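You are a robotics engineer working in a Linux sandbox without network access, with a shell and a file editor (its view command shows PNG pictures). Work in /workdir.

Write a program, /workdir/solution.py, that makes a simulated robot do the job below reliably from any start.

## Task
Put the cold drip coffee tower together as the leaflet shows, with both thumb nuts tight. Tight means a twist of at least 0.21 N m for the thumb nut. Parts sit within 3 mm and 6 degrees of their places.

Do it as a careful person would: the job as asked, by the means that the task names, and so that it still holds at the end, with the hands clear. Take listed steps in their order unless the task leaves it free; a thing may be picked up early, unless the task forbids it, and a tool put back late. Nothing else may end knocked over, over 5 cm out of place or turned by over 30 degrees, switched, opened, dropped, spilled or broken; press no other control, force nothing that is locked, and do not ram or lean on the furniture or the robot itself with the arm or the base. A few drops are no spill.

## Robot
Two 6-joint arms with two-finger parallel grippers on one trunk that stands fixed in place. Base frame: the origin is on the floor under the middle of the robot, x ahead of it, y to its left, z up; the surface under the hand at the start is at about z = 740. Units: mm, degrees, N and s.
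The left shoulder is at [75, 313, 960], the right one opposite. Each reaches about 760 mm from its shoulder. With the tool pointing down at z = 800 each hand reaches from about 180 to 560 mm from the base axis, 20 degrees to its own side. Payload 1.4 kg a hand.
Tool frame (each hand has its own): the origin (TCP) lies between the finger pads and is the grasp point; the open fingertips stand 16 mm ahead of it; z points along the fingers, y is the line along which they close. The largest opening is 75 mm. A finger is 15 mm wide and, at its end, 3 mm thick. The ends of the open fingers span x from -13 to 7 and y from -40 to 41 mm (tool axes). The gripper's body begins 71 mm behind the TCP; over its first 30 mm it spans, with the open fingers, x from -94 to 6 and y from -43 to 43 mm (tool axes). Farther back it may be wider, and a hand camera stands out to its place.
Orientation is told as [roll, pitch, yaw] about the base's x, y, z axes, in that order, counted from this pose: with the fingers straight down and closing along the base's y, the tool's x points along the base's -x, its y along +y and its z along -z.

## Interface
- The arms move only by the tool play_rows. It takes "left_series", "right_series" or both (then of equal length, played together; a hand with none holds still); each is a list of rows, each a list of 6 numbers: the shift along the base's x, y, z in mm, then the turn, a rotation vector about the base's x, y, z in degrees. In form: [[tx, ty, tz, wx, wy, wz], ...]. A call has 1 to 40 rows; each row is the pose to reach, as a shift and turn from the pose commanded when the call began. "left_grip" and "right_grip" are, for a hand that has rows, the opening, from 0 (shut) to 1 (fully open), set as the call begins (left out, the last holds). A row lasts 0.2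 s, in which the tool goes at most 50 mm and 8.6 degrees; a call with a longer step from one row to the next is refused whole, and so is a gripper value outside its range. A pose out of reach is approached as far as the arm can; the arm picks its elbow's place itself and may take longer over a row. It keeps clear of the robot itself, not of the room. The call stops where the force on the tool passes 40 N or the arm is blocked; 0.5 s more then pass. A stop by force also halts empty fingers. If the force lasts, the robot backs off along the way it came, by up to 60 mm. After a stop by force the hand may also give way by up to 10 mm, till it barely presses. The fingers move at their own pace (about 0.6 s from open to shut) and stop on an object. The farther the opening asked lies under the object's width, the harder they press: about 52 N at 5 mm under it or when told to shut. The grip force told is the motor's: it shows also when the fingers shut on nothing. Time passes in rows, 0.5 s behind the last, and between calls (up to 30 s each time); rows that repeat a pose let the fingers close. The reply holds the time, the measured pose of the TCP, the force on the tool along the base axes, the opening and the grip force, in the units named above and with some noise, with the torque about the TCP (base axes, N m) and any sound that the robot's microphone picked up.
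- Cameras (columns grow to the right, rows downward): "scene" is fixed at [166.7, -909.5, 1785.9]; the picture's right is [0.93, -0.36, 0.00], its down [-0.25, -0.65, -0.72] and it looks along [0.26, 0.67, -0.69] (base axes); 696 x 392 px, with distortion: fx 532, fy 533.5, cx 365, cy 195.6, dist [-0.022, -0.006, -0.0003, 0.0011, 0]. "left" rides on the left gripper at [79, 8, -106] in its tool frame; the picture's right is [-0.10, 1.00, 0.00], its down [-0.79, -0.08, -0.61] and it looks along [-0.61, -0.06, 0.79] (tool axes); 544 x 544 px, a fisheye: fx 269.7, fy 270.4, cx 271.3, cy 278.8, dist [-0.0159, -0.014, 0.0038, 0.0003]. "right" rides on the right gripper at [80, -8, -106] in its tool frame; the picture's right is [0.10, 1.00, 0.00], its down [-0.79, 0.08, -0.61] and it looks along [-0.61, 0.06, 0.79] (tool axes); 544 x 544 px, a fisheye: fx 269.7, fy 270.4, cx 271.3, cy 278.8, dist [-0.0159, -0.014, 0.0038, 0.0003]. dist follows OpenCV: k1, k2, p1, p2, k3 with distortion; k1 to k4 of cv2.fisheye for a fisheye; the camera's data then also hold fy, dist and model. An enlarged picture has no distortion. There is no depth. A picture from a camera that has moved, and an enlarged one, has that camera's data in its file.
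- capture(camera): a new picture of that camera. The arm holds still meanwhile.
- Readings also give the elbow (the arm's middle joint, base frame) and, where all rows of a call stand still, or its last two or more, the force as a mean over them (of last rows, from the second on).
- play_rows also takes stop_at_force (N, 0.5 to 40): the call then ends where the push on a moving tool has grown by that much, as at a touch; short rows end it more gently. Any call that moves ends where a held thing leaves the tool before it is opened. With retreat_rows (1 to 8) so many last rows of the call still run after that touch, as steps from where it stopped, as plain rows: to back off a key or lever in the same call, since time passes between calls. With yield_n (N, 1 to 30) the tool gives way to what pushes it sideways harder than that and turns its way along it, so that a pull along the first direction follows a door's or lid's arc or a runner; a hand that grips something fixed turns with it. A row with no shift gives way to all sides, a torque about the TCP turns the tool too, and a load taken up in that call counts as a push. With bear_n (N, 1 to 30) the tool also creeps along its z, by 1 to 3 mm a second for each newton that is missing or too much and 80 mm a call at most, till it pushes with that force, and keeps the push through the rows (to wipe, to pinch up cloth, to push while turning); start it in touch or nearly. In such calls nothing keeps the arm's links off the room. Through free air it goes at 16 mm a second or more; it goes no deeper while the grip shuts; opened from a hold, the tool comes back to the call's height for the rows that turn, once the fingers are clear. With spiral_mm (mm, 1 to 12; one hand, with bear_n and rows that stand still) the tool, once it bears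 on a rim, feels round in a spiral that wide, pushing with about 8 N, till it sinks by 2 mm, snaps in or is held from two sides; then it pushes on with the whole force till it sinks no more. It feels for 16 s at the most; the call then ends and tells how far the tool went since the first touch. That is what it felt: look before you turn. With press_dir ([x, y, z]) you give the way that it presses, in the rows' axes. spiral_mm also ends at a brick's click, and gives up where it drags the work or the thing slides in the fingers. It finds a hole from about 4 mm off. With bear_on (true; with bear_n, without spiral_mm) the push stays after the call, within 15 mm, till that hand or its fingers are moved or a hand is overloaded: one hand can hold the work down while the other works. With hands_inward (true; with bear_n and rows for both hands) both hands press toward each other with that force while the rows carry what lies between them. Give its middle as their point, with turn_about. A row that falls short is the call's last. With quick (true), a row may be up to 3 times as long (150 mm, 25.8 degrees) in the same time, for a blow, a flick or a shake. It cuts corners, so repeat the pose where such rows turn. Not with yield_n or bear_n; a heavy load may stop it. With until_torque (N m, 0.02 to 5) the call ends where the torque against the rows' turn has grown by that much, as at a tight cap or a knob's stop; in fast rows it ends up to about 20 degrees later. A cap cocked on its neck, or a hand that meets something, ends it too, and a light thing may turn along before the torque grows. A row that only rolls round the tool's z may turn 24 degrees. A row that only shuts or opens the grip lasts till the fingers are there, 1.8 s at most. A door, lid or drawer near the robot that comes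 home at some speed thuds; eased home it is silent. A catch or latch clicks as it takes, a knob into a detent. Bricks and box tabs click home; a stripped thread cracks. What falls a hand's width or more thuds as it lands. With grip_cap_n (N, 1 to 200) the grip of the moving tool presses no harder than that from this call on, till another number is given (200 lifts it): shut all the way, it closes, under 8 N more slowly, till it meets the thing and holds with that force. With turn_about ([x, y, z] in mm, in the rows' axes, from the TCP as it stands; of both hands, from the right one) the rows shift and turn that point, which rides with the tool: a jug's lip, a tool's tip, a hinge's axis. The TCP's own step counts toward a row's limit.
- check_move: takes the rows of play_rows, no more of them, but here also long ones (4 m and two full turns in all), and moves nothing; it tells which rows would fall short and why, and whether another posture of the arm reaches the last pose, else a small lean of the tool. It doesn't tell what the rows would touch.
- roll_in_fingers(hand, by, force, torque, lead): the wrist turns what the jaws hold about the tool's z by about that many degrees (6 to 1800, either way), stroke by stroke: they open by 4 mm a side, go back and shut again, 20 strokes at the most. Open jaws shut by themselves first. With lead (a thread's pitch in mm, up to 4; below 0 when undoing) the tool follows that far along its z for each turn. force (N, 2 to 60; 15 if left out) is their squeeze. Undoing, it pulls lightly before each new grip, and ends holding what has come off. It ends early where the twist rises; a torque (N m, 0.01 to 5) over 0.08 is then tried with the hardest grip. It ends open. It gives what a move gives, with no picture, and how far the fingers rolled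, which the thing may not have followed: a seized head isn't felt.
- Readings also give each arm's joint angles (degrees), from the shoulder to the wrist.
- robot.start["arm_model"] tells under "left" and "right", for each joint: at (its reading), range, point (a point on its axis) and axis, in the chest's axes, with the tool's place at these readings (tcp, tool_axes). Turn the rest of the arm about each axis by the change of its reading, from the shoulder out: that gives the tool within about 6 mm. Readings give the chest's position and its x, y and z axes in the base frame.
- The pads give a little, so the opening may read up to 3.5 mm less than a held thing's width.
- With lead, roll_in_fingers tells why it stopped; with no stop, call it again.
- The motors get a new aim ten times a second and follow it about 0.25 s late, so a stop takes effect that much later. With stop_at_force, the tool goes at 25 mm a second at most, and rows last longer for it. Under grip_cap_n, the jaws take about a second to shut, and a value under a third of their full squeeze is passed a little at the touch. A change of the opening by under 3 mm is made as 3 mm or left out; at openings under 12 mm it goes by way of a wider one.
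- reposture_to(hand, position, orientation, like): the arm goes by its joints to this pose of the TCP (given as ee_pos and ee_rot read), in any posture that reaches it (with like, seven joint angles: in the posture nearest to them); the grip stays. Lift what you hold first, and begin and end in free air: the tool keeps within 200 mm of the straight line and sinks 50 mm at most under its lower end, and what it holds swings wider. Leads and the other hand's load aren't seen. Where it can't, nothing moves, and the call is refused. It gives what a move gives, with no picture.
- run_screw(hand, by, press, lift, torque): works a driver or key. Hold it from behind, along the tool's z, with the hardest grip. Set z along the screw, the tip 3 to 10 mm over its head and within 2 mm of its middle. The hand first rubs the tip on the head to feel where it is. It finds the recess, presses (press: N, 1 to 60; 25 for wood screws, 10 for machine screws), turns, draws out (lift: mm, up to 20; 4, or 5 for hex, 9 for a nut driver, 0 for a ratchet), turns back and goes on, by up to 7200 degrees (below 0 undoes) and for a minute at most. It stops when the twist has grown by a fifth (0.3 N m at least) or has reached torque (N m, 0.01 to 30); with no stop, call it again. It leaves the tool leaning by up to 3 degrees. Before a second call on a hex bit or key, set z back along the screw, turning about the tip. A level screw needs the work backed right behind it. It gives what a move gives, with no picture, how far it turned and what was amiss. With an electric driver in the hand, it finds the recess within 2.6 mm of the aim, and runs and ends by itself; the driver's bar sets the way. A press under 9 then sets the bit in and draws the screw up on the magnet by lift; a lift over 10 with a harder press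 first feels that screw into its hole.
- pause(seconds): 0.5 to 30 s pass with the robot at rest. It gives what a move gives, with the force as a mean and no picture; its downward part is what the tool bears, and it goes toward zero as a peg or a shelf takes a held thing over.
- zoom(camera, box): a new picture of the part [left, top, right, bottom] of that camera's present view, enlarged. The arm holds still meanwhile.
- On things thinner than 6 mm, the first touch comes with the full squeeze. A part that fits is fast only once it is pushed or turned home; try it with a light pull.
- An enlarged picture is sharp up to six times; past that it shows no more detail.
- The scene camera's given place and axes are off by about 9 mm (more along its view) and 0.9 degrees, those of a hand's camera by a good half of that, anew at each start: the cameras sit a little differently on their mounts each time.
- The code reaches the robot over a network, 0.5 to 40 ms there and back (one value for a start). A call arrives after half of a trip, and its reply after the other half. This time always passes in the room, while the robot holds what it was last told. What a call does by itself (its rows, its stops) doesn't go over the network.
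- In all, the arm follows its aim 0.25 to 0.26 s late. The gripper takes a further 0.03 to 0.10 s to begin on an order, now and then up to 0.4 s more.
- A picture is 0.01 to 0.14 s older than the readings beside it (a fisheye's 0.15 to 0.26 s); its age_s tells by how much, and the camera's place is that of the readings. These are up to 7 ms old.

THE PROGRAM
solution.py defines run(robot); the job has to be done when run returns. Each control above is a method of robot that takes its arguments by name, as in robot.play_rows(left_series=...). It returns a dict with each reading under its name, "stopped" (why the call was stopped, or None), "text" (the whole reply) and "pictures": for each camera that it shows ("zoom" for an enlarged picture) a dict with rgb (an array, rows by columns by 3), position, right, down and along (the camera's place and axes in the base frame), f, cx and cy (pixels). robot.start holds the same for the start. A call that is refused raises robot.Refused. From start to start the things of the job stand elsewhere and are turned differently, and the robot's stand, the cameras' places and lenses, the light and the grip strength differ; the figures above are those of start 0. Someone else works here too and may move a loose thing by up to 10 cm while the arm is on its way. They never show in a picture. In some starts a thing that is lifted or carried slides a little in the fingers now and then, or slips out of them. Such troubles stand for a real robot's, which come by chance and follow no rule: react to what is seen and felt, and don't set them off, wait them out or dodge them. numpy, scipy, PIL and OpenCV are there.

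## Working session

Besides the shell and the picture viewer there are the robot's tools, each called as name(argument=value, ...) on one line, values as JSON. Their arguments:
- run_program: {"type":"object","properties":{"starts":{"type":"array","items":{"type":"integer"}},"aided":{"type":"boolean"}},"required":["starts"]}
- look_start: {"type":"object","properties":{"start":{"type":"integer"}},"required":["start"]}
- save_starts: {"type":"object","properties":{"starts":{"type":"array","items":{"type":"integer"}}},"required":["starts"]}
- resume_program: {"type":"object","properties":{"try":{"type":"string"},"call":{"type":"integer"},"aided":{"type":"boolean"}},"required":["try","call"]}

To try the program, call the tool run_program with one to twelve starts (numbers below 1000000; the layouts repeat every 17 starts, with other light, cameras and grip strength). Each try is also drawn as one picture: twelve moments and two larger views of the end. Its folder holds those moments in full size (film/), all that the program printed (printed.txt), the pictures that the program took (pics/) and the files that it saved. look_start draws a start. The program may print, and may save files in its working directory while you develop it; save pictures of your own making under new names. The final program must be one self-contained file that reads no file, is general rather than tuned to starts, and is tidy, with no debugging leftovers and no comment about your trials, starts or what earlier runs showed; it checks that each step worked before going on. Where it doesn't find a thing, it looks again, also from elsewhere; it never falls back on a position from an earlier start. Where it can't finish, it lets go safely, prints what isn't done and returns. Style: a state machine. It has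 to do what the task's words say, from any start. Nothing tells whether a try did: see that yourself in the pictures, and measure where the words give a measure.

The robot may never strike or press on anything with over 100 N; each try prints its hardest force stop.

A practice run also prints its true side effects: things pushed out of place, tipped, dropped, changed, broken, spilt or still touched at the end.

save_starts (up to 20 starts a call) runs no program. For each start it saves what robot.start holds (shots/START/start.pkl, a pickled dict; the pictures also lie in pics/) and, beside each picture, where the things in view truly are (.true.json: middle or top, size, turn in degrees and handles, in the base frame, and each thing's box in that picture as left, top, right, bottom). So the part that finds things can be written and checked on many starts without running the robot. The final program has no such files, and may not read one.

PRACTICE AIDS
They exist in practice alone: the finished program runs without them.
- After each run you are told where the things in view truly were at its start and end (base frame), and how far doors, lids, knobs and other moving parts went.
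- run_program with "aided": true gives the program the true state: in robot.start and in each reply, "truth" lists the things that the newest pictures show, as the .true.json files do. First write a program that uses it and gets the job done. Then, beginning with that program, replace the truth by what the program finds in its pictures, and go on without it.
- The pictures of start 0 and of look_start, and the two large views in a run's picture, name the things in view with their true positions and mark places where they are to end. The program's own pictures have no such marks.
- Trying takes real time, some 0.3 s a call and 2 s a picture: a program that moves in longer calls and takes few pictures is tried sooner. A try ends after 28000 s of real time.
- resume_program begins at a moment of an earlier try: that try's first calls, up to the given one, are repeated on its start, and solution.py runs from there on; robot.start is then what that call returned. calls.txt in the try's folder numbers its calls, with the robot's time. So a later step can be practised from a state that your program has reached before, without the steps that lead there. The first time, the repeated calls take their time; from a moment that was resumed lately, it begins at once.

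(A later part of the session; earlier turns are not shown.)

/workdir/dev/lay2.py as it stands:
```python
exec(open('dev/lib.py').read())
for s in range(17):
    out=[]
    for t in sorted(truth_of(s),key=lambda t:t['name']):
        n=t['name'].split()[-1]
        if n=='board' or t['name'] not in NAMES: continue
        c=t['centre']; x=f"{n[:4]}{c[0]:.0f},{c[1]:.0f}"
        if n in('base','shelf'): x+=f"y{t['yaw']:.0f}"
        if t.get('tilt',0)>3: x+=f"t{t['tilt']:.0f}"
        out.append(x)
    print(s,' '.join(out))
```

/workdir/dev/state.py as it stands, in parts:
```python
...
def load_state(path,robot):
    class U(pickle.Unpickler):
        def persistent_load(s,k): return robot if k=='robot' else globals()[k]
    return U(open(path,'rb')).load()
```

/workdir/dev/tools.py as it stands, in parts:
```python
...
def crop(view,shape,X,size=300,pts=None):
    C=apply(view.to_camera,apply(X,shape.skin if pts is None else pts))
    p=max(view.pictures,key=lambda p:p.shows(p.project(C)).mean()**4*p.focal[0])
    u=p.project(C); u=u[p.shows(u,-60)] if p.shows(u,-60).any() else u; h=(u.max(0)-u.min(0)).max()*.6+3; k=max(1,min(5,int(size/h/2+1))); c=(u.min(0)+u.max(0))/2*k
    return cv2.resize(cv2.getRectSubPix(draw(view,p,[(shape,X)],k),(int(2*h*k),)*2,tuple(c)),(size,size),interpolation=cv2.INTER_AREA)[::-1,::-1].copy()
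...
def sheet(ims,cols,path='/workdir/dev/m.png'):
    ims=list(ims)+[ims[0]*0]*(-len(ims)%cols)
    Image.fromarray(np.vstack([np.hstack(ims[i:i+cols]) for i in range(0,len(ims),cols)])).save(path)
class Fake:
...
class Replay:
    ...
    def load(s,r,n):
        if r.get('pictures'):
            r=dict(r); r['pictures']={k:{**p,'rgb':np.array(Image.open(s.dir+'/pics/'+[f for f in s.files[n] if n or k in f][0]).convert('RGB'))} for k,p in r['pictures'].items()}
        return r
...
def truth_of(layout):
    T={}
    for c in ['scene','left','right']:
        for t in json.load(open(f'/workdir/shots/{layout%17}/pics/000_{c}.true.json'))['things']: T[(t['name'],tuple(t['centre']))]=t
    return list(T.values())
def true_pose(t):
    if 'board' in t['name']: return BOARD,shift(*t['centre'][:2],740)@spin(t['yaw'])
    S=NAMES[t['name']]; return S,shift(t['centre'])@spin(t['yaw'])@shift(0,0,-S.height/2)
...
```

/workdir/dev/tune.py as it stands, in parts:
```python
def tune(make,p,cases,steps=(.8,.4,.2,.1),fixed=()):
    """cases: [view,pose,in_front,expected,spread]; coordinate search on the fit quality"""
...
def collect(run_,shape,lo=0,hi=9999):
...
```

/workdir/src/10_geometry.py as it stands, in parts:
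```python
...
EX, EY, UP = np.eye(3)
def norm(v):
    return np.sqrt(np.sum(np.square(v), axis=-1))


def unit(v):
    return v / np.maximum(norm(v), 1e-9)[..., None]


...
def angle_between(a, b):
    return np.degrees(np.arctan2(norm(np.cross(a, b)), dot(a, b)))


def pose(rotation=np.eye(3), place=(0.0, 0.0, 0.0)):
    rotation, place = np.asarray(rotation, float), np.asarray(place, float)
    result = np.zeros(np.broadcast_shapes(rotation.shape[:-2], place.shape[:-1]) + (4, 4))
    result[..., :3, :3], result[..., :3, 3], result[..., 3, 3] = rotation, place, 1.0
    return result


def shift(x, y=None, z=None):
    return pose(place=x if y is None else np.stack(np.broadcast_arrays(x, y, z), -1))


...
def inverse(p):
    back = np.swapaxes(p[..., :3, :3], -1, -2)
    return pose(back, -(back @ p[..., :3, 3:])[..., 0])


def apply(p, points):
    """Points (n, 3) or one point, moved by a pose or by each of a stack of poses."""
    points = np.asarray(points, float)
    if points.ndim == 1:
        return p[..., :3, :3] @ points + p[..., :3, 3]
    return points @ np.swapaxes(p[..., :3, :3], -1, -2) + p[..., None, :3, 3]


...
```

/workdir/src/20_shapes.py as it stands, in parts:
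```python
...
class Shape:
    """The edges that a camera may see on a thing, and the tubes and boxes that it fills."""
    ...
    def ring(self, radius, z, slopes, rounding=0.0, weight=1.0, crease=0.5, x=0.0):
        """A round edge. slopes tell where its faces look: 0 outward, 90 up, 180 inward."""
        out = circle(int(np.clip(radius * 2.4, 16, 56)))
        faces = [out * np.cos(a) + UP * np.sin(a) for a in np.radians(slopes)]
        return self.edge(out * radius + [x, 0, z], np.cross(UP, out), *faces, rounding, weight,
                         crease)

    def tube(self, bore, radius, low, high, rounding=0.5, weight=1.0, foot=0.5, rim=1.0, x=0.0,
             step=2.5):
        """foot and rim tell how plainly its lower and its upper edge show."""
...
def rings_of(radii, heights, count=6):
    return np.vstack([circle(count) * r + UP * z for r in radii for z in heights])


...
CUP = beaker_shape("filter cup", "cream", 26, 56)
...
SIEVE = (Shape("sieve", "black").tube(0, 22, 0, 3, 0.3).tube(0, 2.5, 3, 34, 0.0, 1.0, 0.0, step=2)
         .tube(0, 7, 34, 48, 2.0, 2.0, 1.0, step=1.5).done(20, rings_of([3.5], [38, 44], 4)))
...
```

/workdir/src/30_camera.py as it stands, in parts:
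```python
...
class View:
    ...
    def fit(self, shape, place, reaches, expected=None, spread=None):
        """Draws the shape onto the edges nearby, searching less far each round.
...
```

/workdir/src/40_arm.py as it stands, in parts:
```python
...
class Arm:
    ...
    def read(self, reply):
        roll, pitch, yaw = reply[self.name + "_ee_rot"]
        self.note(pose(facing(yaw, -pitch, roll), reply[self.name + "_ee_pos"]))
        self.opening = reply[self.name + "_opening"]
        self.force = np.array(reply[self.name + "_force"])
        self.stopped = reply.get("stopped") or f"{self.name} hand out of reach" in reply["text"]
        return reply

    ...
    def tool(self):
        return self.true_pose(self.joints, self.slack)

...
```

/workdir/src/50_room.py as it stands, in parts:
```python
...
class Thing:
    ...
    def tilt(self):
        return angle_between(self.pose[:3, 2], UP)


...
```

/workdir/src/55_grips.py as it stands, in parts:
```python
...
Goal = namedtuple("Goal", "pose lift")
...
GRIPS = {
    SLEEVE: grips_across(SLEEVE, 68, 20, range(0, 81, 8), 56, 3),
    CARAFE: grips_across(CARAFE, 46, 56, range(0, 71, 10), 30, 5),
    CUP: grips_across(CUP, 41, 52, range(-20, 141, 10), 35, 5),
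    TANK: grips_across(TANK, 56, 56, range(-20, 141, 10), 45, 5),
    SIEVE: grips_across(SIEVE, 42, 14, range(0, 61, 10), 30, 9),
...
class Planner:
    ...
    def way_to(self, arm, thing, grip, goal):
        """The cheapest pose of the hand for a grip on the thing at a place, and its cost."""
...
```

```bash
cd /workdir && for f in dev/x3.py dev/state.py dev/wrap.py dev/mk.sh dev/res.sh dev/log.sh dev/lib.py dev/tools.py dev/tune.py dev/see.py dev/mv.py; do echo "#### $f"; cat $f; done; ls runs | tail -20; du -sh runs
```

```text
#### dev/x3.py
NAMES={'dripper base':BASE,'dripper shelf':SHELF,'pillar sleeve':SLEEVE,'thumb nut':NUT,'small carafe':CARAFE,'filter cup':CUP,'dripper tank':TANK,'coffee sieve':SIEVE,'knobbed lid':LID}
def seed(robot,room):
    seen=set()
    for t in robot.start['truth']:
        k=(t['name'],tuple(t['centre']))
        if k in seen: continue
        seen.add(k)
        if t['name'] in NAMES and NAMES[t['name']] is not BASE:
            S=NAMES[t['name']]; room.things.append(Thing(S,shift(t['centre'])@spin(t['yaw'])@shift(0,0,-S.height/2)))
def go(room,arm,tool,opening=None):
    path=room.route(arm,arm.solve(tool),opening)
    if path is None: log('no route'); raise RuntimeError('no route')
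    return arm.follow(path,**({} if opening is None else {'opening':opening}))
def begin(robot):
    arms=[Arm(robot,'left'),Arm(robot,'right')]; room=Room(arms); eyes=Eyes(room); seed(robot,room)
    for a in arms:
        p=a.tool[:3,3]
        a.follow(np.linspace(a.joints,a.solve(pose(facing(0,20),[p[0]+10,p[1],1025])),12))
    for a in arms:
        for i,(x,y,c,p) in enumerate([(345,110,-15,20),(370,330,0,20)]):
            a.follow(np.linspace(a.joints,a.solve(pose(facing(c*a.side,p),[x,y*a.side,1020])),30))
            v=View(a)
            if i==0: eyes.sight_fingers(v)
            f=eyes.search_base(v)
            if f: eyes.learn_from_base(v,f,eyes.base is None)
        room.boards+=[f.pose for f in Finder(v,table_white(v),room.floor,[(BASE,eyes.base.pose)]+[(BOARD,b) for b in room.boards]).find(BOARD,False)]
    log('boards',[b[:3,3] for b in room.boards])
    return arms,room,eyes

STEPS=[(CARAFE,None,0,22,7.4),(SLEEVE,None,72,22,204),(SLEEVE,None,-72,22,204),(SHELF,None,0,108,118),(CUP,SHELF,0,-8,20),(SIEVE,CUP,0,24,32),(SLEEVE,None,72,120,106),(SLEEVE,None,-72,120,106),(SHELF,None,0,206,20)]
def prepare(robot):
    arms,room,eyes=begin(robot); pl=Planner(room); base=eyes.base; hands=Hands(room,eyes)
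    tb=[t for t in robot.start['truth'] if t['name']=='dripper base'][0]; off=shift(*(base.pose[:2,3]-tb['centre'][:2]),0)
    for t in room.things:
        if t is not base: t.pose=off@t.pose
    mover=BaseMover(room,hands)
    for _ in range(4):
        if off_work_place(eyes.calibration.stations[-1])<1: break
        mover.pull(base)
        for i,a in enumerate(arms):
            hands.go(a,pose(facing(-35*a.side,30),[290,150*a.side,1040])); v=View(a); f=eyes.search_base(v); eyes.learn_from_base(v,f,i==0); hands.park(a)
    return hands,{None:base},0
RESUME=None
def run(robot):
    hands,done,k=load_state(RESUME,robot) if RESUME else prepare(robot)
    room,eyes=hands.room,hands.eyes; arms=room.arms; pl=Planner(room)
    for k,(S,on,x,z,entry) in list(enumerate(STEPS))[k:]:
        checkpoint((hands,done,k))
        sup=done[on]; offset=np.array([x,0,z],float); goal=Goal(sup.pose@shift(offset),entry+7)
        plans=[(pl.plan(t,[goal],GRIPS[S],arms),t) for t in room.things if t.shape is S and not t.fitted]
        p,t=min((pt for pt in plans if pt[0]),key=lambda pt:pt[0].cost)
        log('=====',S.name,p.cost,p.arm.solve(p.put))
        hands.take(t,p); a=p.arm
        hover=raised(nearest_turn(S,goal.pose,p.put@t.in_hand),entry+7)@inverse(t.in_hand)
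        hands.go(a,raised(hover,5))
        place=hands.line_up(a,sup,offset,entry+6)
        hands.lower(a,place,entry)
        hands.let_go(a,p.grip); t.pose=nearest_turn(S,place,t.pose)
        v=View(a); f=eyes.refit(v,t,t.pose,3,2); log('check',f.quality,f.in_sight,difference(f.pose,t.pose))
        t.fitted=True; done[S]=t
        if S in (SLEEVE,SHELF): eyes.frame=eyes.frame.joined(S,offset)
#### dev/state.py
import pickle
def save_state(obj,path):
    G=globals(); named={id(v):k for k,v in G.items() if isinstance(v,Shape) or (isinstance(v,type) and v.__module__==Shape.__module__)}
    class P(pickle.Pickler):
        def persistent_id(s,o): return 'robot' if type(o).__name__ in('_Recorder','Replay','Fake') else named.get(id(o))
    with open(path,'wb') as f: P(f).dump(obj)
def load_state(path,robot):
    class U(pickle.Unpickler):
        def persistent_load(s,k): return robot if k=='robot' else globals()[k]
    return U(open(path,'rb')).load()
#### dev/wrap.py


# ---- development wrapper: records the replies and a log
import pickle, time, traceback
np.set_printoptions(precision=1, suppress=True, linewidth=200)
_resume=globals().get('RESUME'); _first=int(_resume.split('_')[-1][:-4]) if _resume else 0
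if _resume: open('from.txt','w').write(_resume)
_calls=[]; _log=open('log.txt','w'); _now=[0.]
def log(*a):
    print(f'[{_first+len(_calls)} {_now[0]:.0f}s]',*[round(float(x),2) if isinstance(x,(float,np.floating)) else x for x in a],file=_log,flush=True)
def checkpoint(obj): save_state(obj,f'state_{_first+len(_calls)}.pkl')
def _slim(r):
    r=dict(r)
    if 'pictures' in r: r['pictures']={k:{a:b for a,b in p.items() if a!='rgb'} for k,p in r['pictures'].items()}
    return r
class _Recorder:
    def __init__(s,r): s._r=r; s.start=r.start; s.Refused=r.Refused
    def __getattr__(s,name):
        def call(**kw):
            try: r=getattr(s._r,name)(**kw)
            except s._r.Refused as e:
                _calls.append((name,kw,'refused: '+str(e))); log('REFUSED',name,e); raise
            _calls.append((name,kw,_slim(r))); _now[0]=r.get('t',_now[0])
            if r.get('stopped'): log('stopped',name,r['stopped'])
            return r
        return call
_run=run
def run(robot):
    try: _run(_Recorder(robot))
    except Exception:
        log(traceback.format_exc()); print(traceback.format_exc().splitlines()[-1])
    finally: pickle.dump((_slim(robot.start),_calls),open('calls.pkl','wb'))
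#### dev/mk.sh
#!/bin/bash
# dev build: all modules + given files + recording wrapper
cd /workdir; (for f in src/*.py "$@"; do cat $f; echo; echo; done; cat dev/state.py dev/wrap.py) > solution.py; python3 -c "import ast;ast.parse(open('solution.py').read())"
#### dev/res.sh
#!/bin/bash
# res.sh run call files...: build resuming from a checkpoint
cd /workdir; r=$1; c=$2; shift 2; echo "RESUME='/workdir/runs/$r/state_$c.pkl'" > /tmp/resume.py; dev/mk.sh "$@" /tmp/resume.py
#### dev/log.sh
#!/bin/bash
# last run's log from line $1 on, without tracebacks' bodies
d=${3:-$(ls -d /workdir/runs/* | tail -1)}; echo $d; grep -v '^  ' $d/log.txt | sed -n "${1:-1},${2:-\$}p" | sed 's/  */ /g; s/\[ /[/g; s/ \]/]/g' | cut -c1-170
#### dev/lib.py
import glob,pickle,json,sys,time,os
for _f in sorted(glob.glob('/workdir/src/*.py')): exec(compile(open(_f).read(),_f,'exec'))
exec(compile(open('/workdir/dev/tools.py').read(),'tools','exec'))
#### dev/tools.py
from PIL import Image
import pickle,time,json,os
np.set_printoptions(precision=2,suppress=True,linewidth=200)
def draw(view,pic,items,scale=1,gamma=.8):
    im=cv2.resize((255*(pic.rgb/255.)**gamma).astype(np.uint8),None,fx=scale,fy=scale,interpolation=cv2.INTER_CUBIC)
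    for shape,X in items:
        o,_=view.outline(shape,X)
        if len(o.points)==0: continue
        u=(pic.project(apply(view.to_camera,o.points))+.5)*scale-.5
        for p,w in zip(u,o.weight):
            if np.abs(p).max()<5000: cv2.circle(im,(int(p[0]*16),int(p[1]*16)),14,(0,255,0) if w>.6 else (255,0,255),-1,cv2.LINE_AA,4)
    return im
def crop(view,shape,X,size=300,pts=None):
    C=apply(view.to_camera,apply(X,shape.skin if pts is None else pts))
    p=max(view.pictures,key=lambda p:p.shows(p.project(C)).mean()**4*p.focal[0])
    u=p.project(C); u=u[p.shows(u,-60)] if p.shows(u,-60).any() else u; h=(u.max(0)-u.min(0)).max()*.6+3; k=max(1,min(5,int(size/h/2+1))); c=(u.min(0)+u.max(0))/2*k
    return cv2.resize(cv2.getRectSubPix(draw(view,p,[(shape,X)],k),(int(2*h*k),)*2,tuple(c)),(size,size),interpolation=cv2.INTER_AREA)[::-1,::-1].copy()
def label(im,t): cv2.putText(im,t,(3,14),0,.45,(0,0,0),3); cv2.putText(im,t,(3,14),0,.45,(255,255,0),1); return im
def sheet(ims,cols,path='/workdir/dev/m.png'):
    ims=list(ims)+[ims[0]*0]*(-len(ims)%cols)
    Image.fromarray(np.vstack([np.hstack(ims[i:i+cols]) for i in range(0,len(ims),cols)])).save(path)
class Fake:
    class Refused(Exception): pass
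    def __init__(s,start): s.start=start
def reading(hand,M,opening=75):
    e=Rotation.from_matrix(M[:3,:3]@np.diag([-1.,1,-1])).as_euler('xyz',degrees=True)
    return {hand+'_ee_pos':M[:3,3],hand+'_ee_rot':e,hand+'_opening':opening,hand+'_force':[0,0,0]}
class Replay:
    """gives back a recorded try's replies in order"""
    class Refused(Exception): pass
    def __init__(s,run):
        s.dir=f'/workdir/runs/{run}'; st,s.calls=pickle.load(open(s.dir+'/calls.pkl','rb')); s.i=0
        s.files={}
        for f in sorted(os.listdir(s.dir+'/pics')):
            if f.endswith('.png'): s.files.setdefault(int(f.split('_')[0]),[]).append(f)
        s.files=dict(zip([0]*bool(st.get('pictures'))+[i+1 for i,c in enumerate(s.calls) if not isinstance(c[2],str) and c[2].get('pictures')],s.files.values()))
        s.start=s.load(st,0)
    def load(s,r,n):
        if r.get('pictures'):
            r=dict(r); r['pictures']={k:{**p,'rgb':np.array(Image.open(s.dir+'/pics/'+[f for f in s.files[n] if n or k in f][0]).convert('RGB'))} for k,p in r['pictures'].items()}
        return r
    def __getattr__(s,name):
        def call(**kw):
            if s.i>=len(s.calls): raise EOFError
            n,k,r=s.calls[s.i]; s.i+=1
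            assert n==name,(s.i,n,name)
            if isinstance(r,str): raise s.Refused(r)
            return s.load(r,s.i)
        return call
def log(*a): pass
NAMES={'dripper base':BASE,'dripper shelf':SHELF,'pillar sleeve':SLEEVE,'thumb nut':NUT,'small carafe':CARAFE,'filter cup':CUP,'dripper tank':TANK,'coffee sieve':SIEVE,'knobbed lid':LID}
def truth_of(layout):
    T={}
    for c in ['scene','left','right']:
        for t in json.load(open(f'/workdir/shots/{layout%17}/pics/000_{c}.true.json'))['things']: T[(t['name'],tuple(t['centre']))]=t
    return list(T.values())
def true_pose(t):
    if 'board' in t['name']: return BOARD,shift(*t['centre'][:2],740)@spin(t['yaw'])
    S=NAMES[t['name']]; return S,shift(t['centre'])@spin(t['yaw'])@shift(0,0,-S.height/2)
def start_view(s,hand):
    st=pickle.load(open(f'/workdir/shots/{s}/start.pkl','rb')); rb=Fake(st); rb.capture=lambda camera:st
    def zoom(**k): raise rb.Refused()
    rb.zoom=zoom
    return View(Arm(rb,hand))
exec(open('/workdir/dev/state.py').read())
def checkpoint(o): pass

def replay_from(run_,call):
    """Replay of a run from its last checkpoint at or before the call; sets RESUME"""
    global RESUME
    d='/workdir/runs/'+run_; rp=Replay(run_); rp.first=0; RESUME=None
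    if os.path.exists(d+'/from.txt'): RESUME=open(d+'/from.txt').read(); rp.first=int(RESUME.split('_')[-1][:-4])
    ns=[n for n in (int(f[6:-4]) for f in os.listdir(d) if f.startswith('state_')) if n<=call]
    if ns: RESUME=f'{d}/state_{max(ns)}.pkl'; rp.i=max(ns)-rp.first
    return rp
#### dev/tune.py
def tune(make,p,cases,steps=(.8,.4,.2,.1),fixed=()):
    """cases: [view,pose,in_front,expected,spread]; coordinate search on the fit quality"""
    def score(p,keep=False):
        S=make(**p); q=[]
        for c in cases:
            c[0].in_front=c[2]; f=c[0].fit(S,c[1],(2.5,1.5,1,.7),c[3],c[4]); q.append(f.quality)
            if keep: c[1]=f.pose
        return np.mean(q)
    best=score(p,True); print('from %.3f'%best)
    for st in steps:
        for k in p:
            if k in fixed: continue
            for d in (st,-st):
                moved=False
                while True:
                    t={**p,k:p[k]+d}; s=score(t)
                    if s>best+5e-4: best,p,moved=s,t,True
                    else: break
                if moved: break
        best=score(p,True)
    print('to %.3f'%best,{k:round(v,1) for k,v in p.items()})
    for c in cases: print(difference(c[1],c[3]))
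    return make(**p)
def collect(run_,shape,lo=0,hi=9999):
    rp=replay_from(run_,lo); out=[]; _r=Eyes.refit
    def refit(self,view,thing,expected,*a,**k):
        f=_r(self,view,thing,expected,*a,**k)
        if thing.shape is shape and lo<=(rp.i+rp.first)<=hi:
            if thing.in_hand is None: expected=pose(np.eye(3) if shape.round else f.pose[:3,:3],f.pose[:3,3])
            out.append([view,f.pose,view.in_front,expected,[5,5,5,3,3,3] if thing.in_hand is not None else [9,9,3,.5,.5,5]])
        if (rp.i+rp.first)>hi: raise EOFError
        return f
    Eyes.refit=refit
    try: run(rp)
    except (Setback,EOFError): pass
    Eyes.refit=_r
    return out
#### dev/see.py
# see.py x.py run from to [size]: replays and shows the refits
exec(open('dev/lib.py').read()); exec(open(sys.argv[1]).read())
lo,hi,size=(list(map(int,sys.argv[3:]))+[330])[:3]; rp=replay_from(sys.argv[2],lo); ims=[]; _r=Eyes.refit
def refit(self,view,thing,*a,**k):
    f=_r(self,view,thing,*a,**k)
    if lo<=(rp.i+rp.first)<=hi:
        S=self.frame if thing is self.base else thing.shape
        ims.append(label(crop(view,S,f.pose,size),f'{(rp.i+rp.first)} {S.name} {f.quality:.2f}'))
    if (rp.i+rp.first)>hi: raise EOFError
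    return f
Eyes.refit=refit
try: run(rp)
except (Setback,EOFError) as e: print(repr(e))
sheet(ims,1320//size)
#### dev/mv.py
exec(open('dev/lib.py').read())
st,calls=pickle.load(open(f'runs/{sys.argv[1]}/calls.pkl','rb')); lo,hi=int(sys.argv[2]),int(sys.argv[3])
def rd(r,h): a,b,c=r[h+'_ee_rot']; return pose(facing(c,-b,a),r[h+'_ee_pos'])
last={h:rd(st,h) for h in('left','right')}; np.set_printoptions(precision=1)
for i,(n,k,r) in enumerate(calls,1):
    if isinstance(r,str) or 'left_ee_pos' not in r: continue
    for h in last:
        now=rd(r,h)
        if (h+'_series' in k or k.get('hand')==h) and lo<=i<=hi:
            S=np.array([60,300 if h=='left' else -300,960.]); rows=k.get(h+'_series',[[0]*6]); aim=nudged(last[h],rows[-1])
            print(i,h[0],len(rows),'cmd',np.array(rows[-1])[:3],'miss',difference(now,aim),'dq',joints_for(now,S)-joints_for(aim,S),'F',np.array(r[h+'_force']),r[h+'_opening'],r.get('stopped') or '')
        last[h]=now
002_start0
003_start13
004_start13
004_start30
004_start4
005_start13
006_start13
006_start9
008_start5
009_start0
010_start0
011_start0
012_start0
013_start0
014_start0
015_start0
016_start0
017_start0
018_start0
1.8G	runs
```

```bash
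cd /workdir && cat > /tmp/t.py <<'E'
exec(open('dev/lib.py').read()); exec(open('dev/x3.py').read())
hands,done,k=load_state('runs/018_start0/state_350.pkl',Fake(None))
room=hands.room; pl=Planner(room)
for t in room.things: print(t.shape.name,t.pose[:3,3],t.tilt.round(1),t.fitted)
t=[t for t in room.things if t.shape is SIEVE][0]
goal=Goal(done[CUP].pose@shift(0,0,24),39)
for a in room.arms:
    print(a.name,a.tool[:3,3],a.joints)
    for g in GRIPS[SIEVE]:
        print(round(angle_between(g.pose[:3,2],-UP)),g.depth.round(1),pl.way_to(a,t,g,Goal(t.pose,40))[0],pl.way_to(a,t,g,goal)[0])
E
python3 /tmp/t.py
```

```text
sleeve [333.46 -61.29 766.13] 1.1 True
sleeve [ 442.57 -325.95  748.  ] 0.0 False
shelf [699.57 332.05 747.  ] 0.0 False
sleeve [335.63  78.5  762.69] 0.9 True
sleeve [ 440.57 -255.95  748.  ] 0.0 False
shelf [335.25  13.13 849.8 ] 0.5 True
carafe [332.8   15.16 764.2 ] 0.1 True
filter cup [335.18  13.13 841.8 ] 0.5 True
sieve [ 580.57 -250.95  748.  ] 0.0 False
tank [ 656.57 -160.95  748.  ] 0.0 False
lid [ 497.57 -261.95  747.5 ] 0.0 False
thumb nut [438.57 177.05 748.  ] 0.0 False
thumb nut [ 641.57 -233.95  748.  ] 0.0 False
base [333.06   6.61 744.43] 2.4 False
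left [301.4   15.56 914.06] [-62.75   8.56 117.74  25.58 -42.53 -52.49]
0 19.0 inf 4.326125048819228
10 20.0 inf 3.332740195490599
20 20.8 inf 2.9607238689689988
30 21.3 inf 3.037103509797516
40 21.7 inf 3.2083368646420776
50 21.7 inf 3.1458944739141725
60 21.5 inf 3.3852066371265765
right [ 370.6  -328.68 1022.56] [-5.13  0.31 93.58 62.4  -0.78 -4.05]
0 19.0 5.359035286514402 inf
10 20.0 inf inf
20 20.8 2.2199970238665547 inf
30 21.3 1.6076722927907756 inf
40 21.7 1.534776888026739 inf
50 21.7 1.6065345831385178 inf
60 21.5 1.8795933724086935 inf
```

```bash
cd /workdir && python3 dev/lay2.py
```

```text
0 siev589,-251 base457,-9y156 shel708,332y107t8 shel569,243y-90 tank665,-161 cup541,-180 lid506,-262 slee468,311 slee451,-326 slee469,241 slee449,-256 cara560,-350 nut447,177 nut650,-234
1 siev620,-321 base477,40y-44 shel707,300y84t12 shel574,310y-113 tank627,-136 cup667,-235 lid537,-309 slee470,350 slee449,-272 slee470,280 slee454,-202 cara518,-188 nut425,281t13 nut432,-138
2 siev429,-327t15 base476,-4y2 shel664,305y-66 shel537,166y88 tank697,-131 cup746,-234t70 lid572,-225 slee447,330 slee468,-272 slee453,260 slee470,-202 cara531,-115 nut516,401 nut445,-151
3 siev572,-318 base489,-52y-95 shel609,274y86 shel488,186y-91 tank656,-264 cup634,-409 lid527,-397 slee388,255 slee430,-384 slee388,185 slee432,-314 cara524,-252 nut605,63t90 nut500,-316
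4 siev568,-173 base499,115y-15 shel613,362y-77 shel520,343y-80 tank648,-97 cup649,-219 lid498,-274 slee408,393 slee428,-243 slee421,324 slee428,-173 cara508,-80 nut388,259t37 nut372,-27
5 siev560,-300 base462,-70y98 shel663,245y-27t4 shel515,173y-93 tank692,-266t46 cup643,-453t70 lid523,-417t18 slee418,246 slee420,-370 slee415,176 slee420,-300 cara510,-235 nut386,136 nut391,-421t30
6 siev559,-329t17 base502,39y-77 shel695,296y-84 shel596,343y77 tank701,-99 cup659,-233 lid535,-247 slee496,354 slee471,-277 slee501,284 slee470,-207 cara526,-140 nut453,316t45 nut454,-166
7 siev438,-145t17 base486,36y29 shel710,325y-178t5 shel554,388y74 tank676,-157 cup685,-253 lid555,-297 slee478,389 slee482,-287 slee469,320 slee484,-217 cara576,-154 nut487,251 nut437,-298t38
8 siev504,-436 base486,-161y-89 shel623,57y-101 shel521,149y82 tank695,-363t65 cup341,-326t70 lid516,-525t18 slee403,178 slee424,-481 slee399,108 slee420,-412 cara507,-342 nut422,8 nut576,-325
9 siev568,-259 base488,-11y-165 shel685,176y73 shel580,200y-88 tank689,-227 cup682,-327 lid560,-347 slee477,265 slee478,-333 slee480,195 slee475,-263 cara521,-178 nut433,223t45 nut448,-144t13
10 siev398,-391t14 base471,-251y12 shel657,90y-132t5 shel530,-2y-92 tank626,-456 cup624,-579 lid529,-611t21 slee431,70 slee430,-585 slee430,0 slee416,-517 cara497,-372t14 nut372,-50 nut477,-495
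11 siev663,-417 base479,-55y-94 shel634,246y-176 shel474,299y-92 tank606,-217 cup632,-332 lid494,-369 slee410,293 slee404,-375 slee401,224 slee403,-305 cara491,-239 nut537,149 nut428,-253
12 siev673,-72 base480,85y-14 shel655,238y94 shel570,302y-92 tank606,-247 cup645,-174 lid486,-271t16 slee471,374 slee437,-216 slee470,304 slee444,-146 cara553,-85 nut420,256t90 nut489,-33t52
13 siev560,-300 base470,-62y83 shel601,226y-79 shel507,211y-82 tank620,-88t90 cup601,-392 lid518,-402 slee397,264 slee420,-370 slee408,195 slee420,-300 cara510,-235 nut453,126 nut493,-295
14 siev466,-351 base478,-218y-178 shel669,-33y-88 shel539,94y87 tank686,-263t90 cup684,-519 lid560,-576t13 slee477,123 slee470,-520 slee462,55 slee470,-450 cara560,-385 nut421,16 nut525,-451
15 siev569,-206 base411,41y10 shel647,259y79 shel532,276y-89 tank658,-120 cup657,-254 lid531,-289 slee430,343 slee426,-267 slee433,273 slee430,-198 cara502,-119 nut376,312 nut389,-105t28
16 siev440,-324t17 base430,44y-83 shel626,173y-84 shel496,402y-89t4 tank599,-165 cup696,-263t70 lid552,-265 slee420,350 slee420,-270 slee420,280 slee420,-200 cara490,-122 nut449,237 nut484,-196
```

```bash
cd /workdir && grep -n "filter cup" -A12 runs/018_start0/log.txt | grep -v hold | head -30 | cut -c1-150; python3 dev/see.py dev/x3.py 018_start0 285 350 440
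```

```text
109:[297 356s] ===== filter cup 9.24 [-58.3  10.9 123.9   8.8 -39.7 -47.5]
110:[300 363s] take filter cup left pitch 50.0 0.44 1.0 [  3.9 -10.    7.3   1.5  -0.1 -17.4] [-45.6  72.4  46.3  10.2  -1.9  -3.4]
111-[307 375s] gripped 51.2 [-1.1  0.7  0.5  0.1  0.2 -0. ] [-0.   0.6  0.6  0.4  0.2  0.1]
112-[310 376s] held 0.52 0.8 [ 0.5 -3.5  5.  -2.5 -0.3 10. ] lag [ 0.  -2.   1.8 -0.8 -0.3 -0.1] 51.2
113-[313 381s] held 0.57 0.8 [-1.7  0.1  0.2 -0.4  0.4  0.8] lag [ 0.9 -0.9 -2.  -0.3 -0.3 -0.1] 51.2
114-[314 381s] support 0.73 0.79 [ 3.   2.7 -2.3  2.3  0.2  0.5]
115-[314 381s] line up [  4.6   4.  -12.4   2.6   0.4  -0. ]
121-[321 386s] held 0.59 0.81 [ 0.6  0.  -0.1  0.3 -0.2  0.4] lag [-0.  -1.2  2.2 -1.  -0.5  0.1] 51.0
122-[322 386s] support 0.73 0.67 [-0.9 -1.5  0.5 -0.   0.1 -0.2]Traceback (most recent call last):
  File "/workdir/dev/see.py", line 12, in <module>
    try: run(rp)
         ~~~^^^^
  File "<string>", line 51, in run
ValueError: min() iterable argument is empty
```

```bash
cd /workdir && sed -i 's/except (Setback,EOFError) as e/except Exception as e/' dev/see.py && python3 dev/see.py dev/x3.py 018_start0 297 350 440
```

```text
ValueError('min() iterable argument is empty')
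```

View /workdir/dev/m.png

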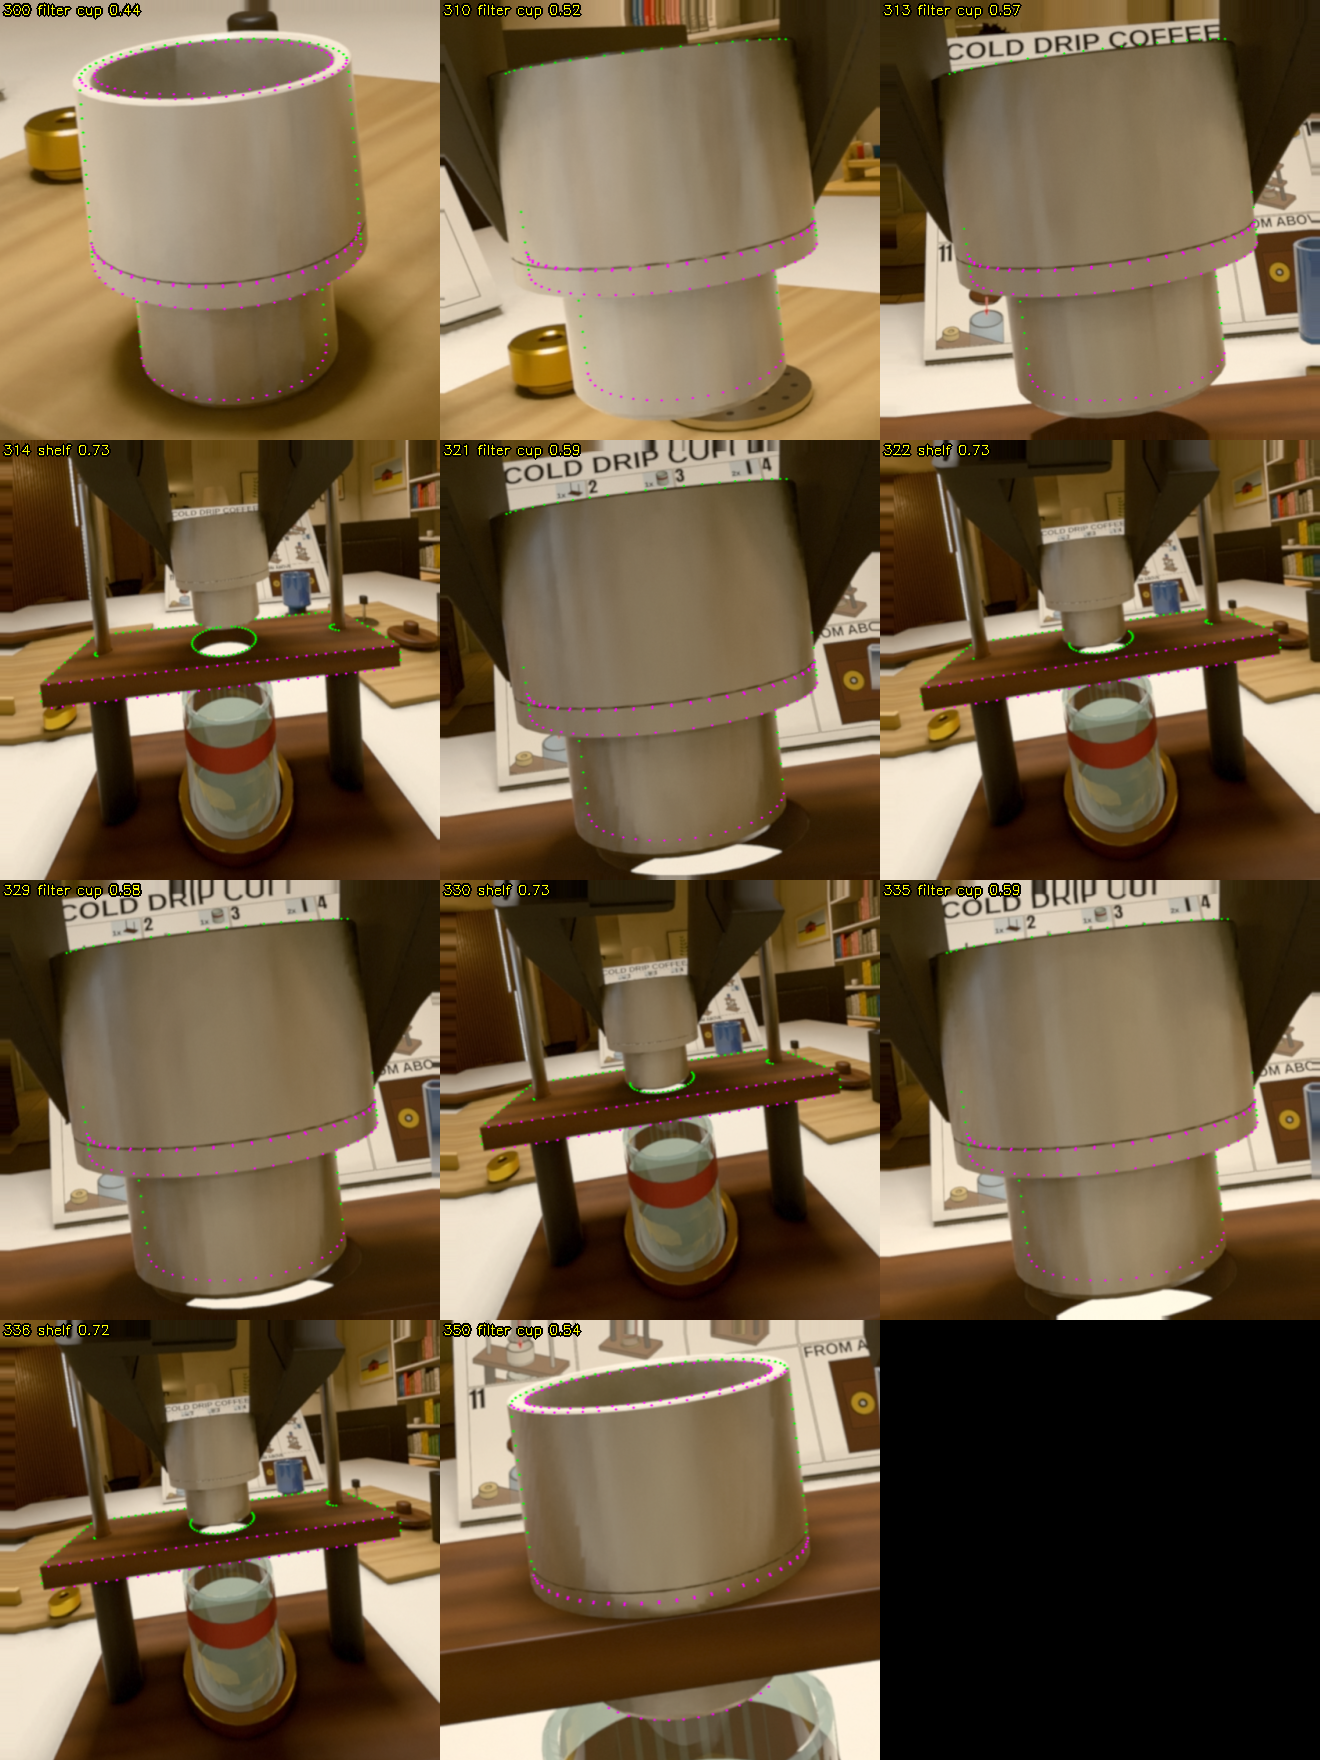

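```bash
cd /workdir && sed -i 's/except (Setback,EOFError): pass/except Exception: pass/' dev/tune.py && cat > /tmp/t.py <<'E'
exec(open('dev/lib.py').read()); exec(open('dev/x3.py').read()); exec(open('dev/tune.py').read())
cases=collect('018_start0',CUP,297,350); print(len(cases))
cases=[cases[i] for i in (0,1,2,4,6)]
def make(rs=19,zs=20,zl=24,bore=23,H=56,R=26,rd=.8,rt=.6):
    shape = Shape('c','cream').tube(0, rs, 0, zs, rd).tube(0, R, zs, zl, 0.1,rim=0)
    shape.tube(bore, R, zl, H, rt,foot=0); shape.ring(R,zl,(-1,1),0,0,.5)
    return shape.done(H / 2 + 4, rings_of([R - 8], [26, H / 2 + 8, H - 8]))
for c in cases:
    c[0].in_front=c[2]; S=make()
    c[1]=max((c[0].fit(S,shift(unit(c[0].eye-c[1][:3,3])*d)@c[1],(4,2.5,1.5,1,.7),c[3],c[4]) for d in (0,3,6)),key=lambda f:f.quality).pose
S=tune(make,dict(rs=19,zs=20,zl=24,bore=23,H=56,R=26,rd=.8,rt=.6),cases,fixed=('R',))
sheet([crop(c[0],S,c[1],440) for c in cases[:3]],3)
E
time python3 /tmp/t.py
```

```text
7
from 0.560
to 0.747 {'rs': 18.6, 'zs': 21.6, 'zl': 26.0, 'bore': 22.6, 'H': 56, 'R': 26, 'rd': 0.8, 'rt': 4.2}
[ -4.     2.74   1.35  -0.2    0.46 -31.17]
[-2.7   1.83  5.02 -3.19 -0.7  -2.95]
[-6.64  1.58  0.32 -0.34 -1.17 -2.49]
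[-5.5   1.6   0.05 -0.06 -0.45 -2.62]
[ 0.05 -0.23  0.36  0.33  1.82 19.62]
real	0m7.313s
user	0m7.417s
sys	0m0.100s
```

View /workdir/dev/m.png

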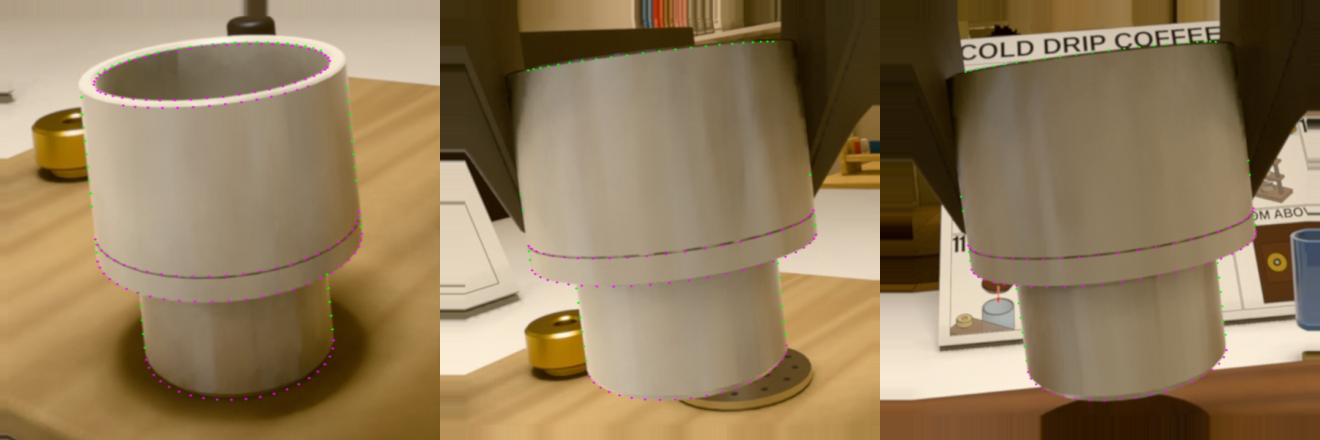

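```bash
cd /workdir && python3 - <<'E'
s=open('/tmp/t.py').read()
s=s.replace("S=tune(make,dict(rs=19,zs=20,zl=24,bore=23,H=56,R=26,rd=.8,rt=.6),cases,fixed=('R',))","S=tune(make,dict(rs=18.6,zs=22,zl=26,bore=23,H=55,R=26,rd=1.2,rt=.6),cases,fixed=('rt','zs'),steps=(.4,.2,.1))").replace("rs=19,zs=20,zl=24,bore=23,H=56","rs=18.6,zs=22,zl=26,bore=23,H=55").replace("cases[:3]],3)","cases[:2]],2)").replace("440","660")
open('/tmp/t.py','w').write(s)
E
python3 /tmp/t.py; grep -h -A8 '"filter cup"' shots/0/pics/000_right.true.json | head -0; python3 -c "
import json
for t in json.load(open('shots/0/pics/000_right.true.json'))['things']: print({k:v for k,v in t.items() if k!='box'})" | cut -c1-200
```

```text
7
from 0.620
to 0.685 {'rs': 18.5, 'zs': 22, 'zl': 26.2, 'bore': 22.7, 'H': 55.8, 'R': 26, 'rd': -0.7, 'rt': 0.6}
[ -4.63   3.51   1.16   0.     0.6  -27.93]
[-2.5   1.54  6.03 -5.06 -2.35  1.22]
[-5.9   1.64  1.24 -0.47 -3.7   1.68]
[-4.44  1.44  1.13 -0.23 -4.01 -0.9 ]
[-1.97  0.35  0.54  0.11  2.05  0.77]
{'name': 'dripper base', 'centre': [457.0, -9.0, 853.0], 'size': [200.0, 110.0, 226.0], 'yaw': 156.0, 'tilt': 0, 'foot_top_z': [740.0, 966.0]}
{'name': 'pillar sleeve', 'centre': [468.0, 311.0, 791.0], 'size': [20.0, 20.0, 86.0], 'yaw': -89.0, 'tilt': 0, 'foot_top_z': [748.0, 834.0]}
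{'name': 'pillar sleeve', 'centre': [451.0, -326.0, 791.0], 'size': [20.0, 20.0, 86.0], 'yaw': -88.0, 'tilt': 0, 'foot_top_z': [748.0, 834.0]}
{'name': 'dripper shelf', 'centre': [708.0, 332.0, 753.0], 'size': [180.0, 56.0, 12.0], 'yaw': 107.0, 'tilt': 8, 'foot_top_z': [740.0, 766.0]}
{'name': 'pillar sleeve', 'centre': [469.0, 241.0, 791.0], 'size': [20.0, 20.0, 86.0], 'yaw': -89.0, 'tilt': 0, 'foot_top_z': [748.0, 834.0]}
{'name': 'pillar sleeve', 'centre': [449.0, -256.0, 791.0], 'size': [20.0, 20.0, 86.0], 'yaw': -88.0, 'tilt': 0, 'foot_top_z': [748.0, 834.0]}
{'name': 'dripper shelf', 'centre': [569.0, 243.0, 754.0], 'size': [180.0, 56.0, 12.0], 'yaw': -90.0, 'tilt': 0, 'foot_top_z': [748.0, 760.0]}
{'name': 'small carafe', 'centre': [560.0, -350.0, 781.0], 'size': [56.0, 56.0, 66.0], 'yaw': -39.0, 'tilt': 0, 'foot_top_z': [748.0, 814.0]}
{'name': 'filter cup', 'centre': [541.0, -180.0, 776.0], 'size': [52.0, 52.0, 56.0], 'yaw': -85.0, 'tilt': 0, 'foot_top_z': [748.0, 804.0]}
{'name': 'coffee sieve', 'centre': [589.0, -251.0, 772.0], 'size': [44.0, 44.0, 48.0], 'yaw': -88.0, 'tilt': 0, 'foot_top_z': [748.0, 796.0]}
{'name': 'dripper tank', 'centre': [665.0, -161.0, 789.0], 'size': [56.0, 56.0, 82.0], 'yaw': -121.0, 'tilt': 0, 'foot_top_z': [748.0, 830.0]}
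{'name': 'knobbed lid', 'centre': [506.0, -262.0, 763.0], 'size': [58.0, 58.0, 31.0], 'yaw': 4.0, 'tilt': 0, 'foot_top_z': [748.0, 779.0]}
{'name': 'thumb nut', 'centre': [447.0, 177.0, 756.0], 'size': [28.0, 28.0, 16.0], 'yaw': 152.0, 'tilt': 0, 'foot_top_z': [748.0, 764.0]}
{'name': 'thumb nut', 'centre': [650.0, -234.0, 756.0], 'size': [28.0, 28.0, 16.0], 'yaw': -11.0, 'tilt': 0, 'foot_top_z': [748.0, 764.0]}
{'name': 'dripper cup board', 'centre': [549.0, -253.0, 753.0], 'size': [220.0, 270.0, 26.0], 'yaw': -88.0, 'tilt': 0, 'foot_top_z': [740.0, 766.0]}
```

View /workdir/dev/m.png

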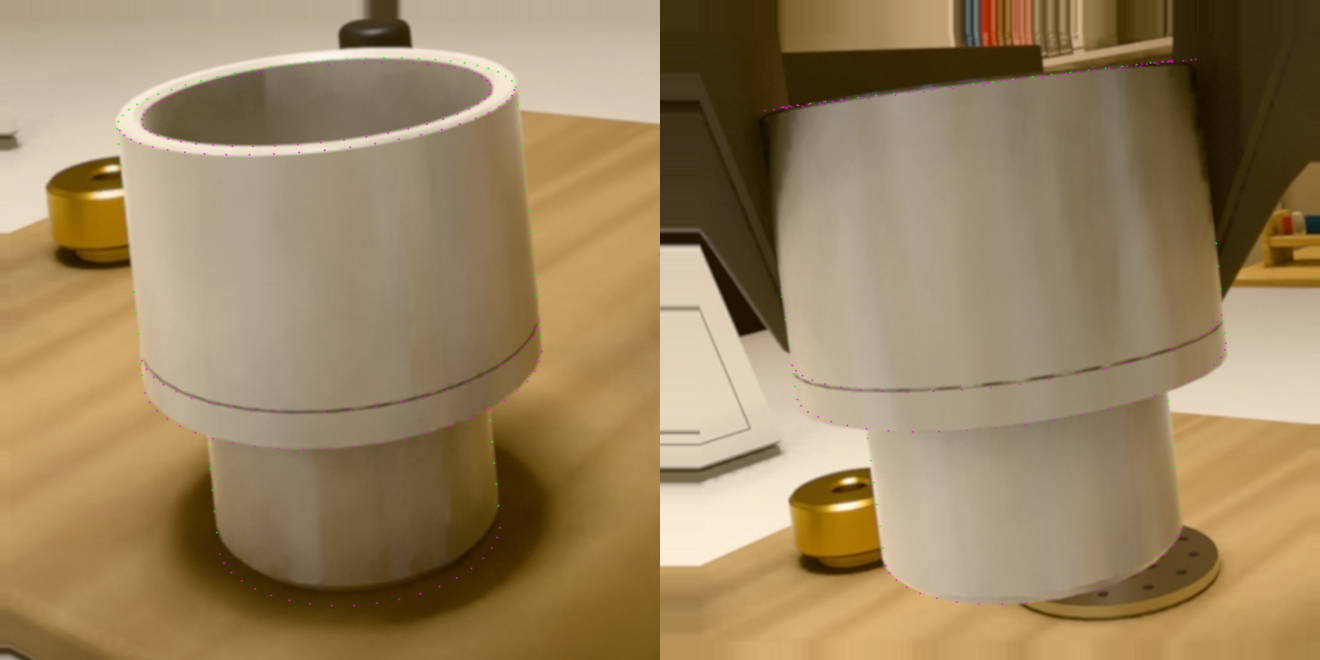

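```bash
cd /workdir && cat > /tmp/t.py <<'E'
exec(open('dev/lib.py').read()); exec(open('dev/x3.py').read()); exec(open('dev/tune.py').read())
cases=collect('018_start0',CUP,297,350); print(len(cases))
cases=[cases[i] for i in (0,1,2,4,6)]
def make(rs=18.6,zs=22,zl=26,bore=22.7,H=56,R=26,c=1.5,cr=1.5,rt=.6):
    shape = Shape('c','cream').tube(0, rs, c, zs, 0,foot=0).tube(0, R, zs, zl, 0.1,rim=0,foot=1)
    shape.ring(rs,c,(-45,0),0,1,.3).ring(rs-cr,0,(-90,-45),0,1,0)
    shape.tube(bore, R, zl, H, rt,foot=0); shape.ring(R,zl,(-1,1),0,0,.5)
    return shape.done(H / 2 + 4, rings_of([R - 8], [26, H / 2 + 8, H - 8]))
for c in cases:
    c[0].in_front=c[2]; S=make()
    c[1]=max((c[0].fit(S,shift(unit(c[0].eye-c[1][:3,3])*d)@c[1],(4,2.5,1.5,1,.7),c[3],c[4]) for d in (0,3,6)),key=lambda f:f.quality).pose
S=tune(make,dict(rs=18.6,zs=22,zl=26,bore=22.7,H=56,R=26,c=1.5,cr=1.5,rt=.6),cases,fixed=('H','zs'),steps=(.4,.2,.1))
ims=[crop(c[0],S,c[1],440) for c in cases[:3]]
sheet(ims,3)
for l in (0,1,5):
    T=truth_of(l)
    for b in [t for t in T if 'board' in t['name']]:
        B=true_pose(b)[1]; print(b['name'],b['centre'],b['yaw'],[apply(inverse(B),t['centre'])[:2].round() for t in T if 'sleeve' in t['name'] and norm(np.subtract(t['centre'],b['centre']))<200])
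E
python3 /tmp/t.py; ls runs/018_start0 runs/018_start0/film | head -40
```

```text
7
from 0.718
to 0.747 {'rs': 18.4, 'zs': 22, 'zl': 26.4, 'bore': 22.9, 'H': 56, 'R': 26, 'c': 1.5, 'cr': 1.5, 'rt': 2.2}
[ -3.96   2.77   1.03  -0.16   0.42 -47.83]
[-3.39  2.56  4.46 -2.25  0.27 -3.69]
[-7.58  1.71 -0.22 -0.18  0.16  2.12]
[-6.4   1.63 -0.2  -0.07 -0.24 -3.28]
[-1.03  0.11  0.34  0.13  1.91  4.57]
dripper cup board [549.0, -253.0, 753.0] -88.0 [array([  70., -100.]), array([  -0., -100.])]
dripper frame board [570.0, 280.0, 753.0] -90.0 [array([ -70., -100.]), array([   0., -100.])]
dripper frame board [515.0, 173.0, 753.0] -92.0 [array([-70., -99.]), array([   0., -100.])]
dripper cup board [520.0, -300.0, 753.0] -90.0 [array([  70., -100.]), array([   0., -100.])]
runs/018_start0:
calls.pkl
calls.txt
film
film.png
from.txt
log.txt
pics
printed.txt
solution.py
state_154.pkl
state_212.pkl
state_260.pkl
state_297.pkl
state_350.pkl

runs/018_start0/film:
00_191s.png
01_203s.png
02_226s.png
03_240s.png
04_252s.png
05_280s.png
06_295s.png
07_331s.png
08_350s.png
09_370s.png
10_412s.png
11_418s.png
```

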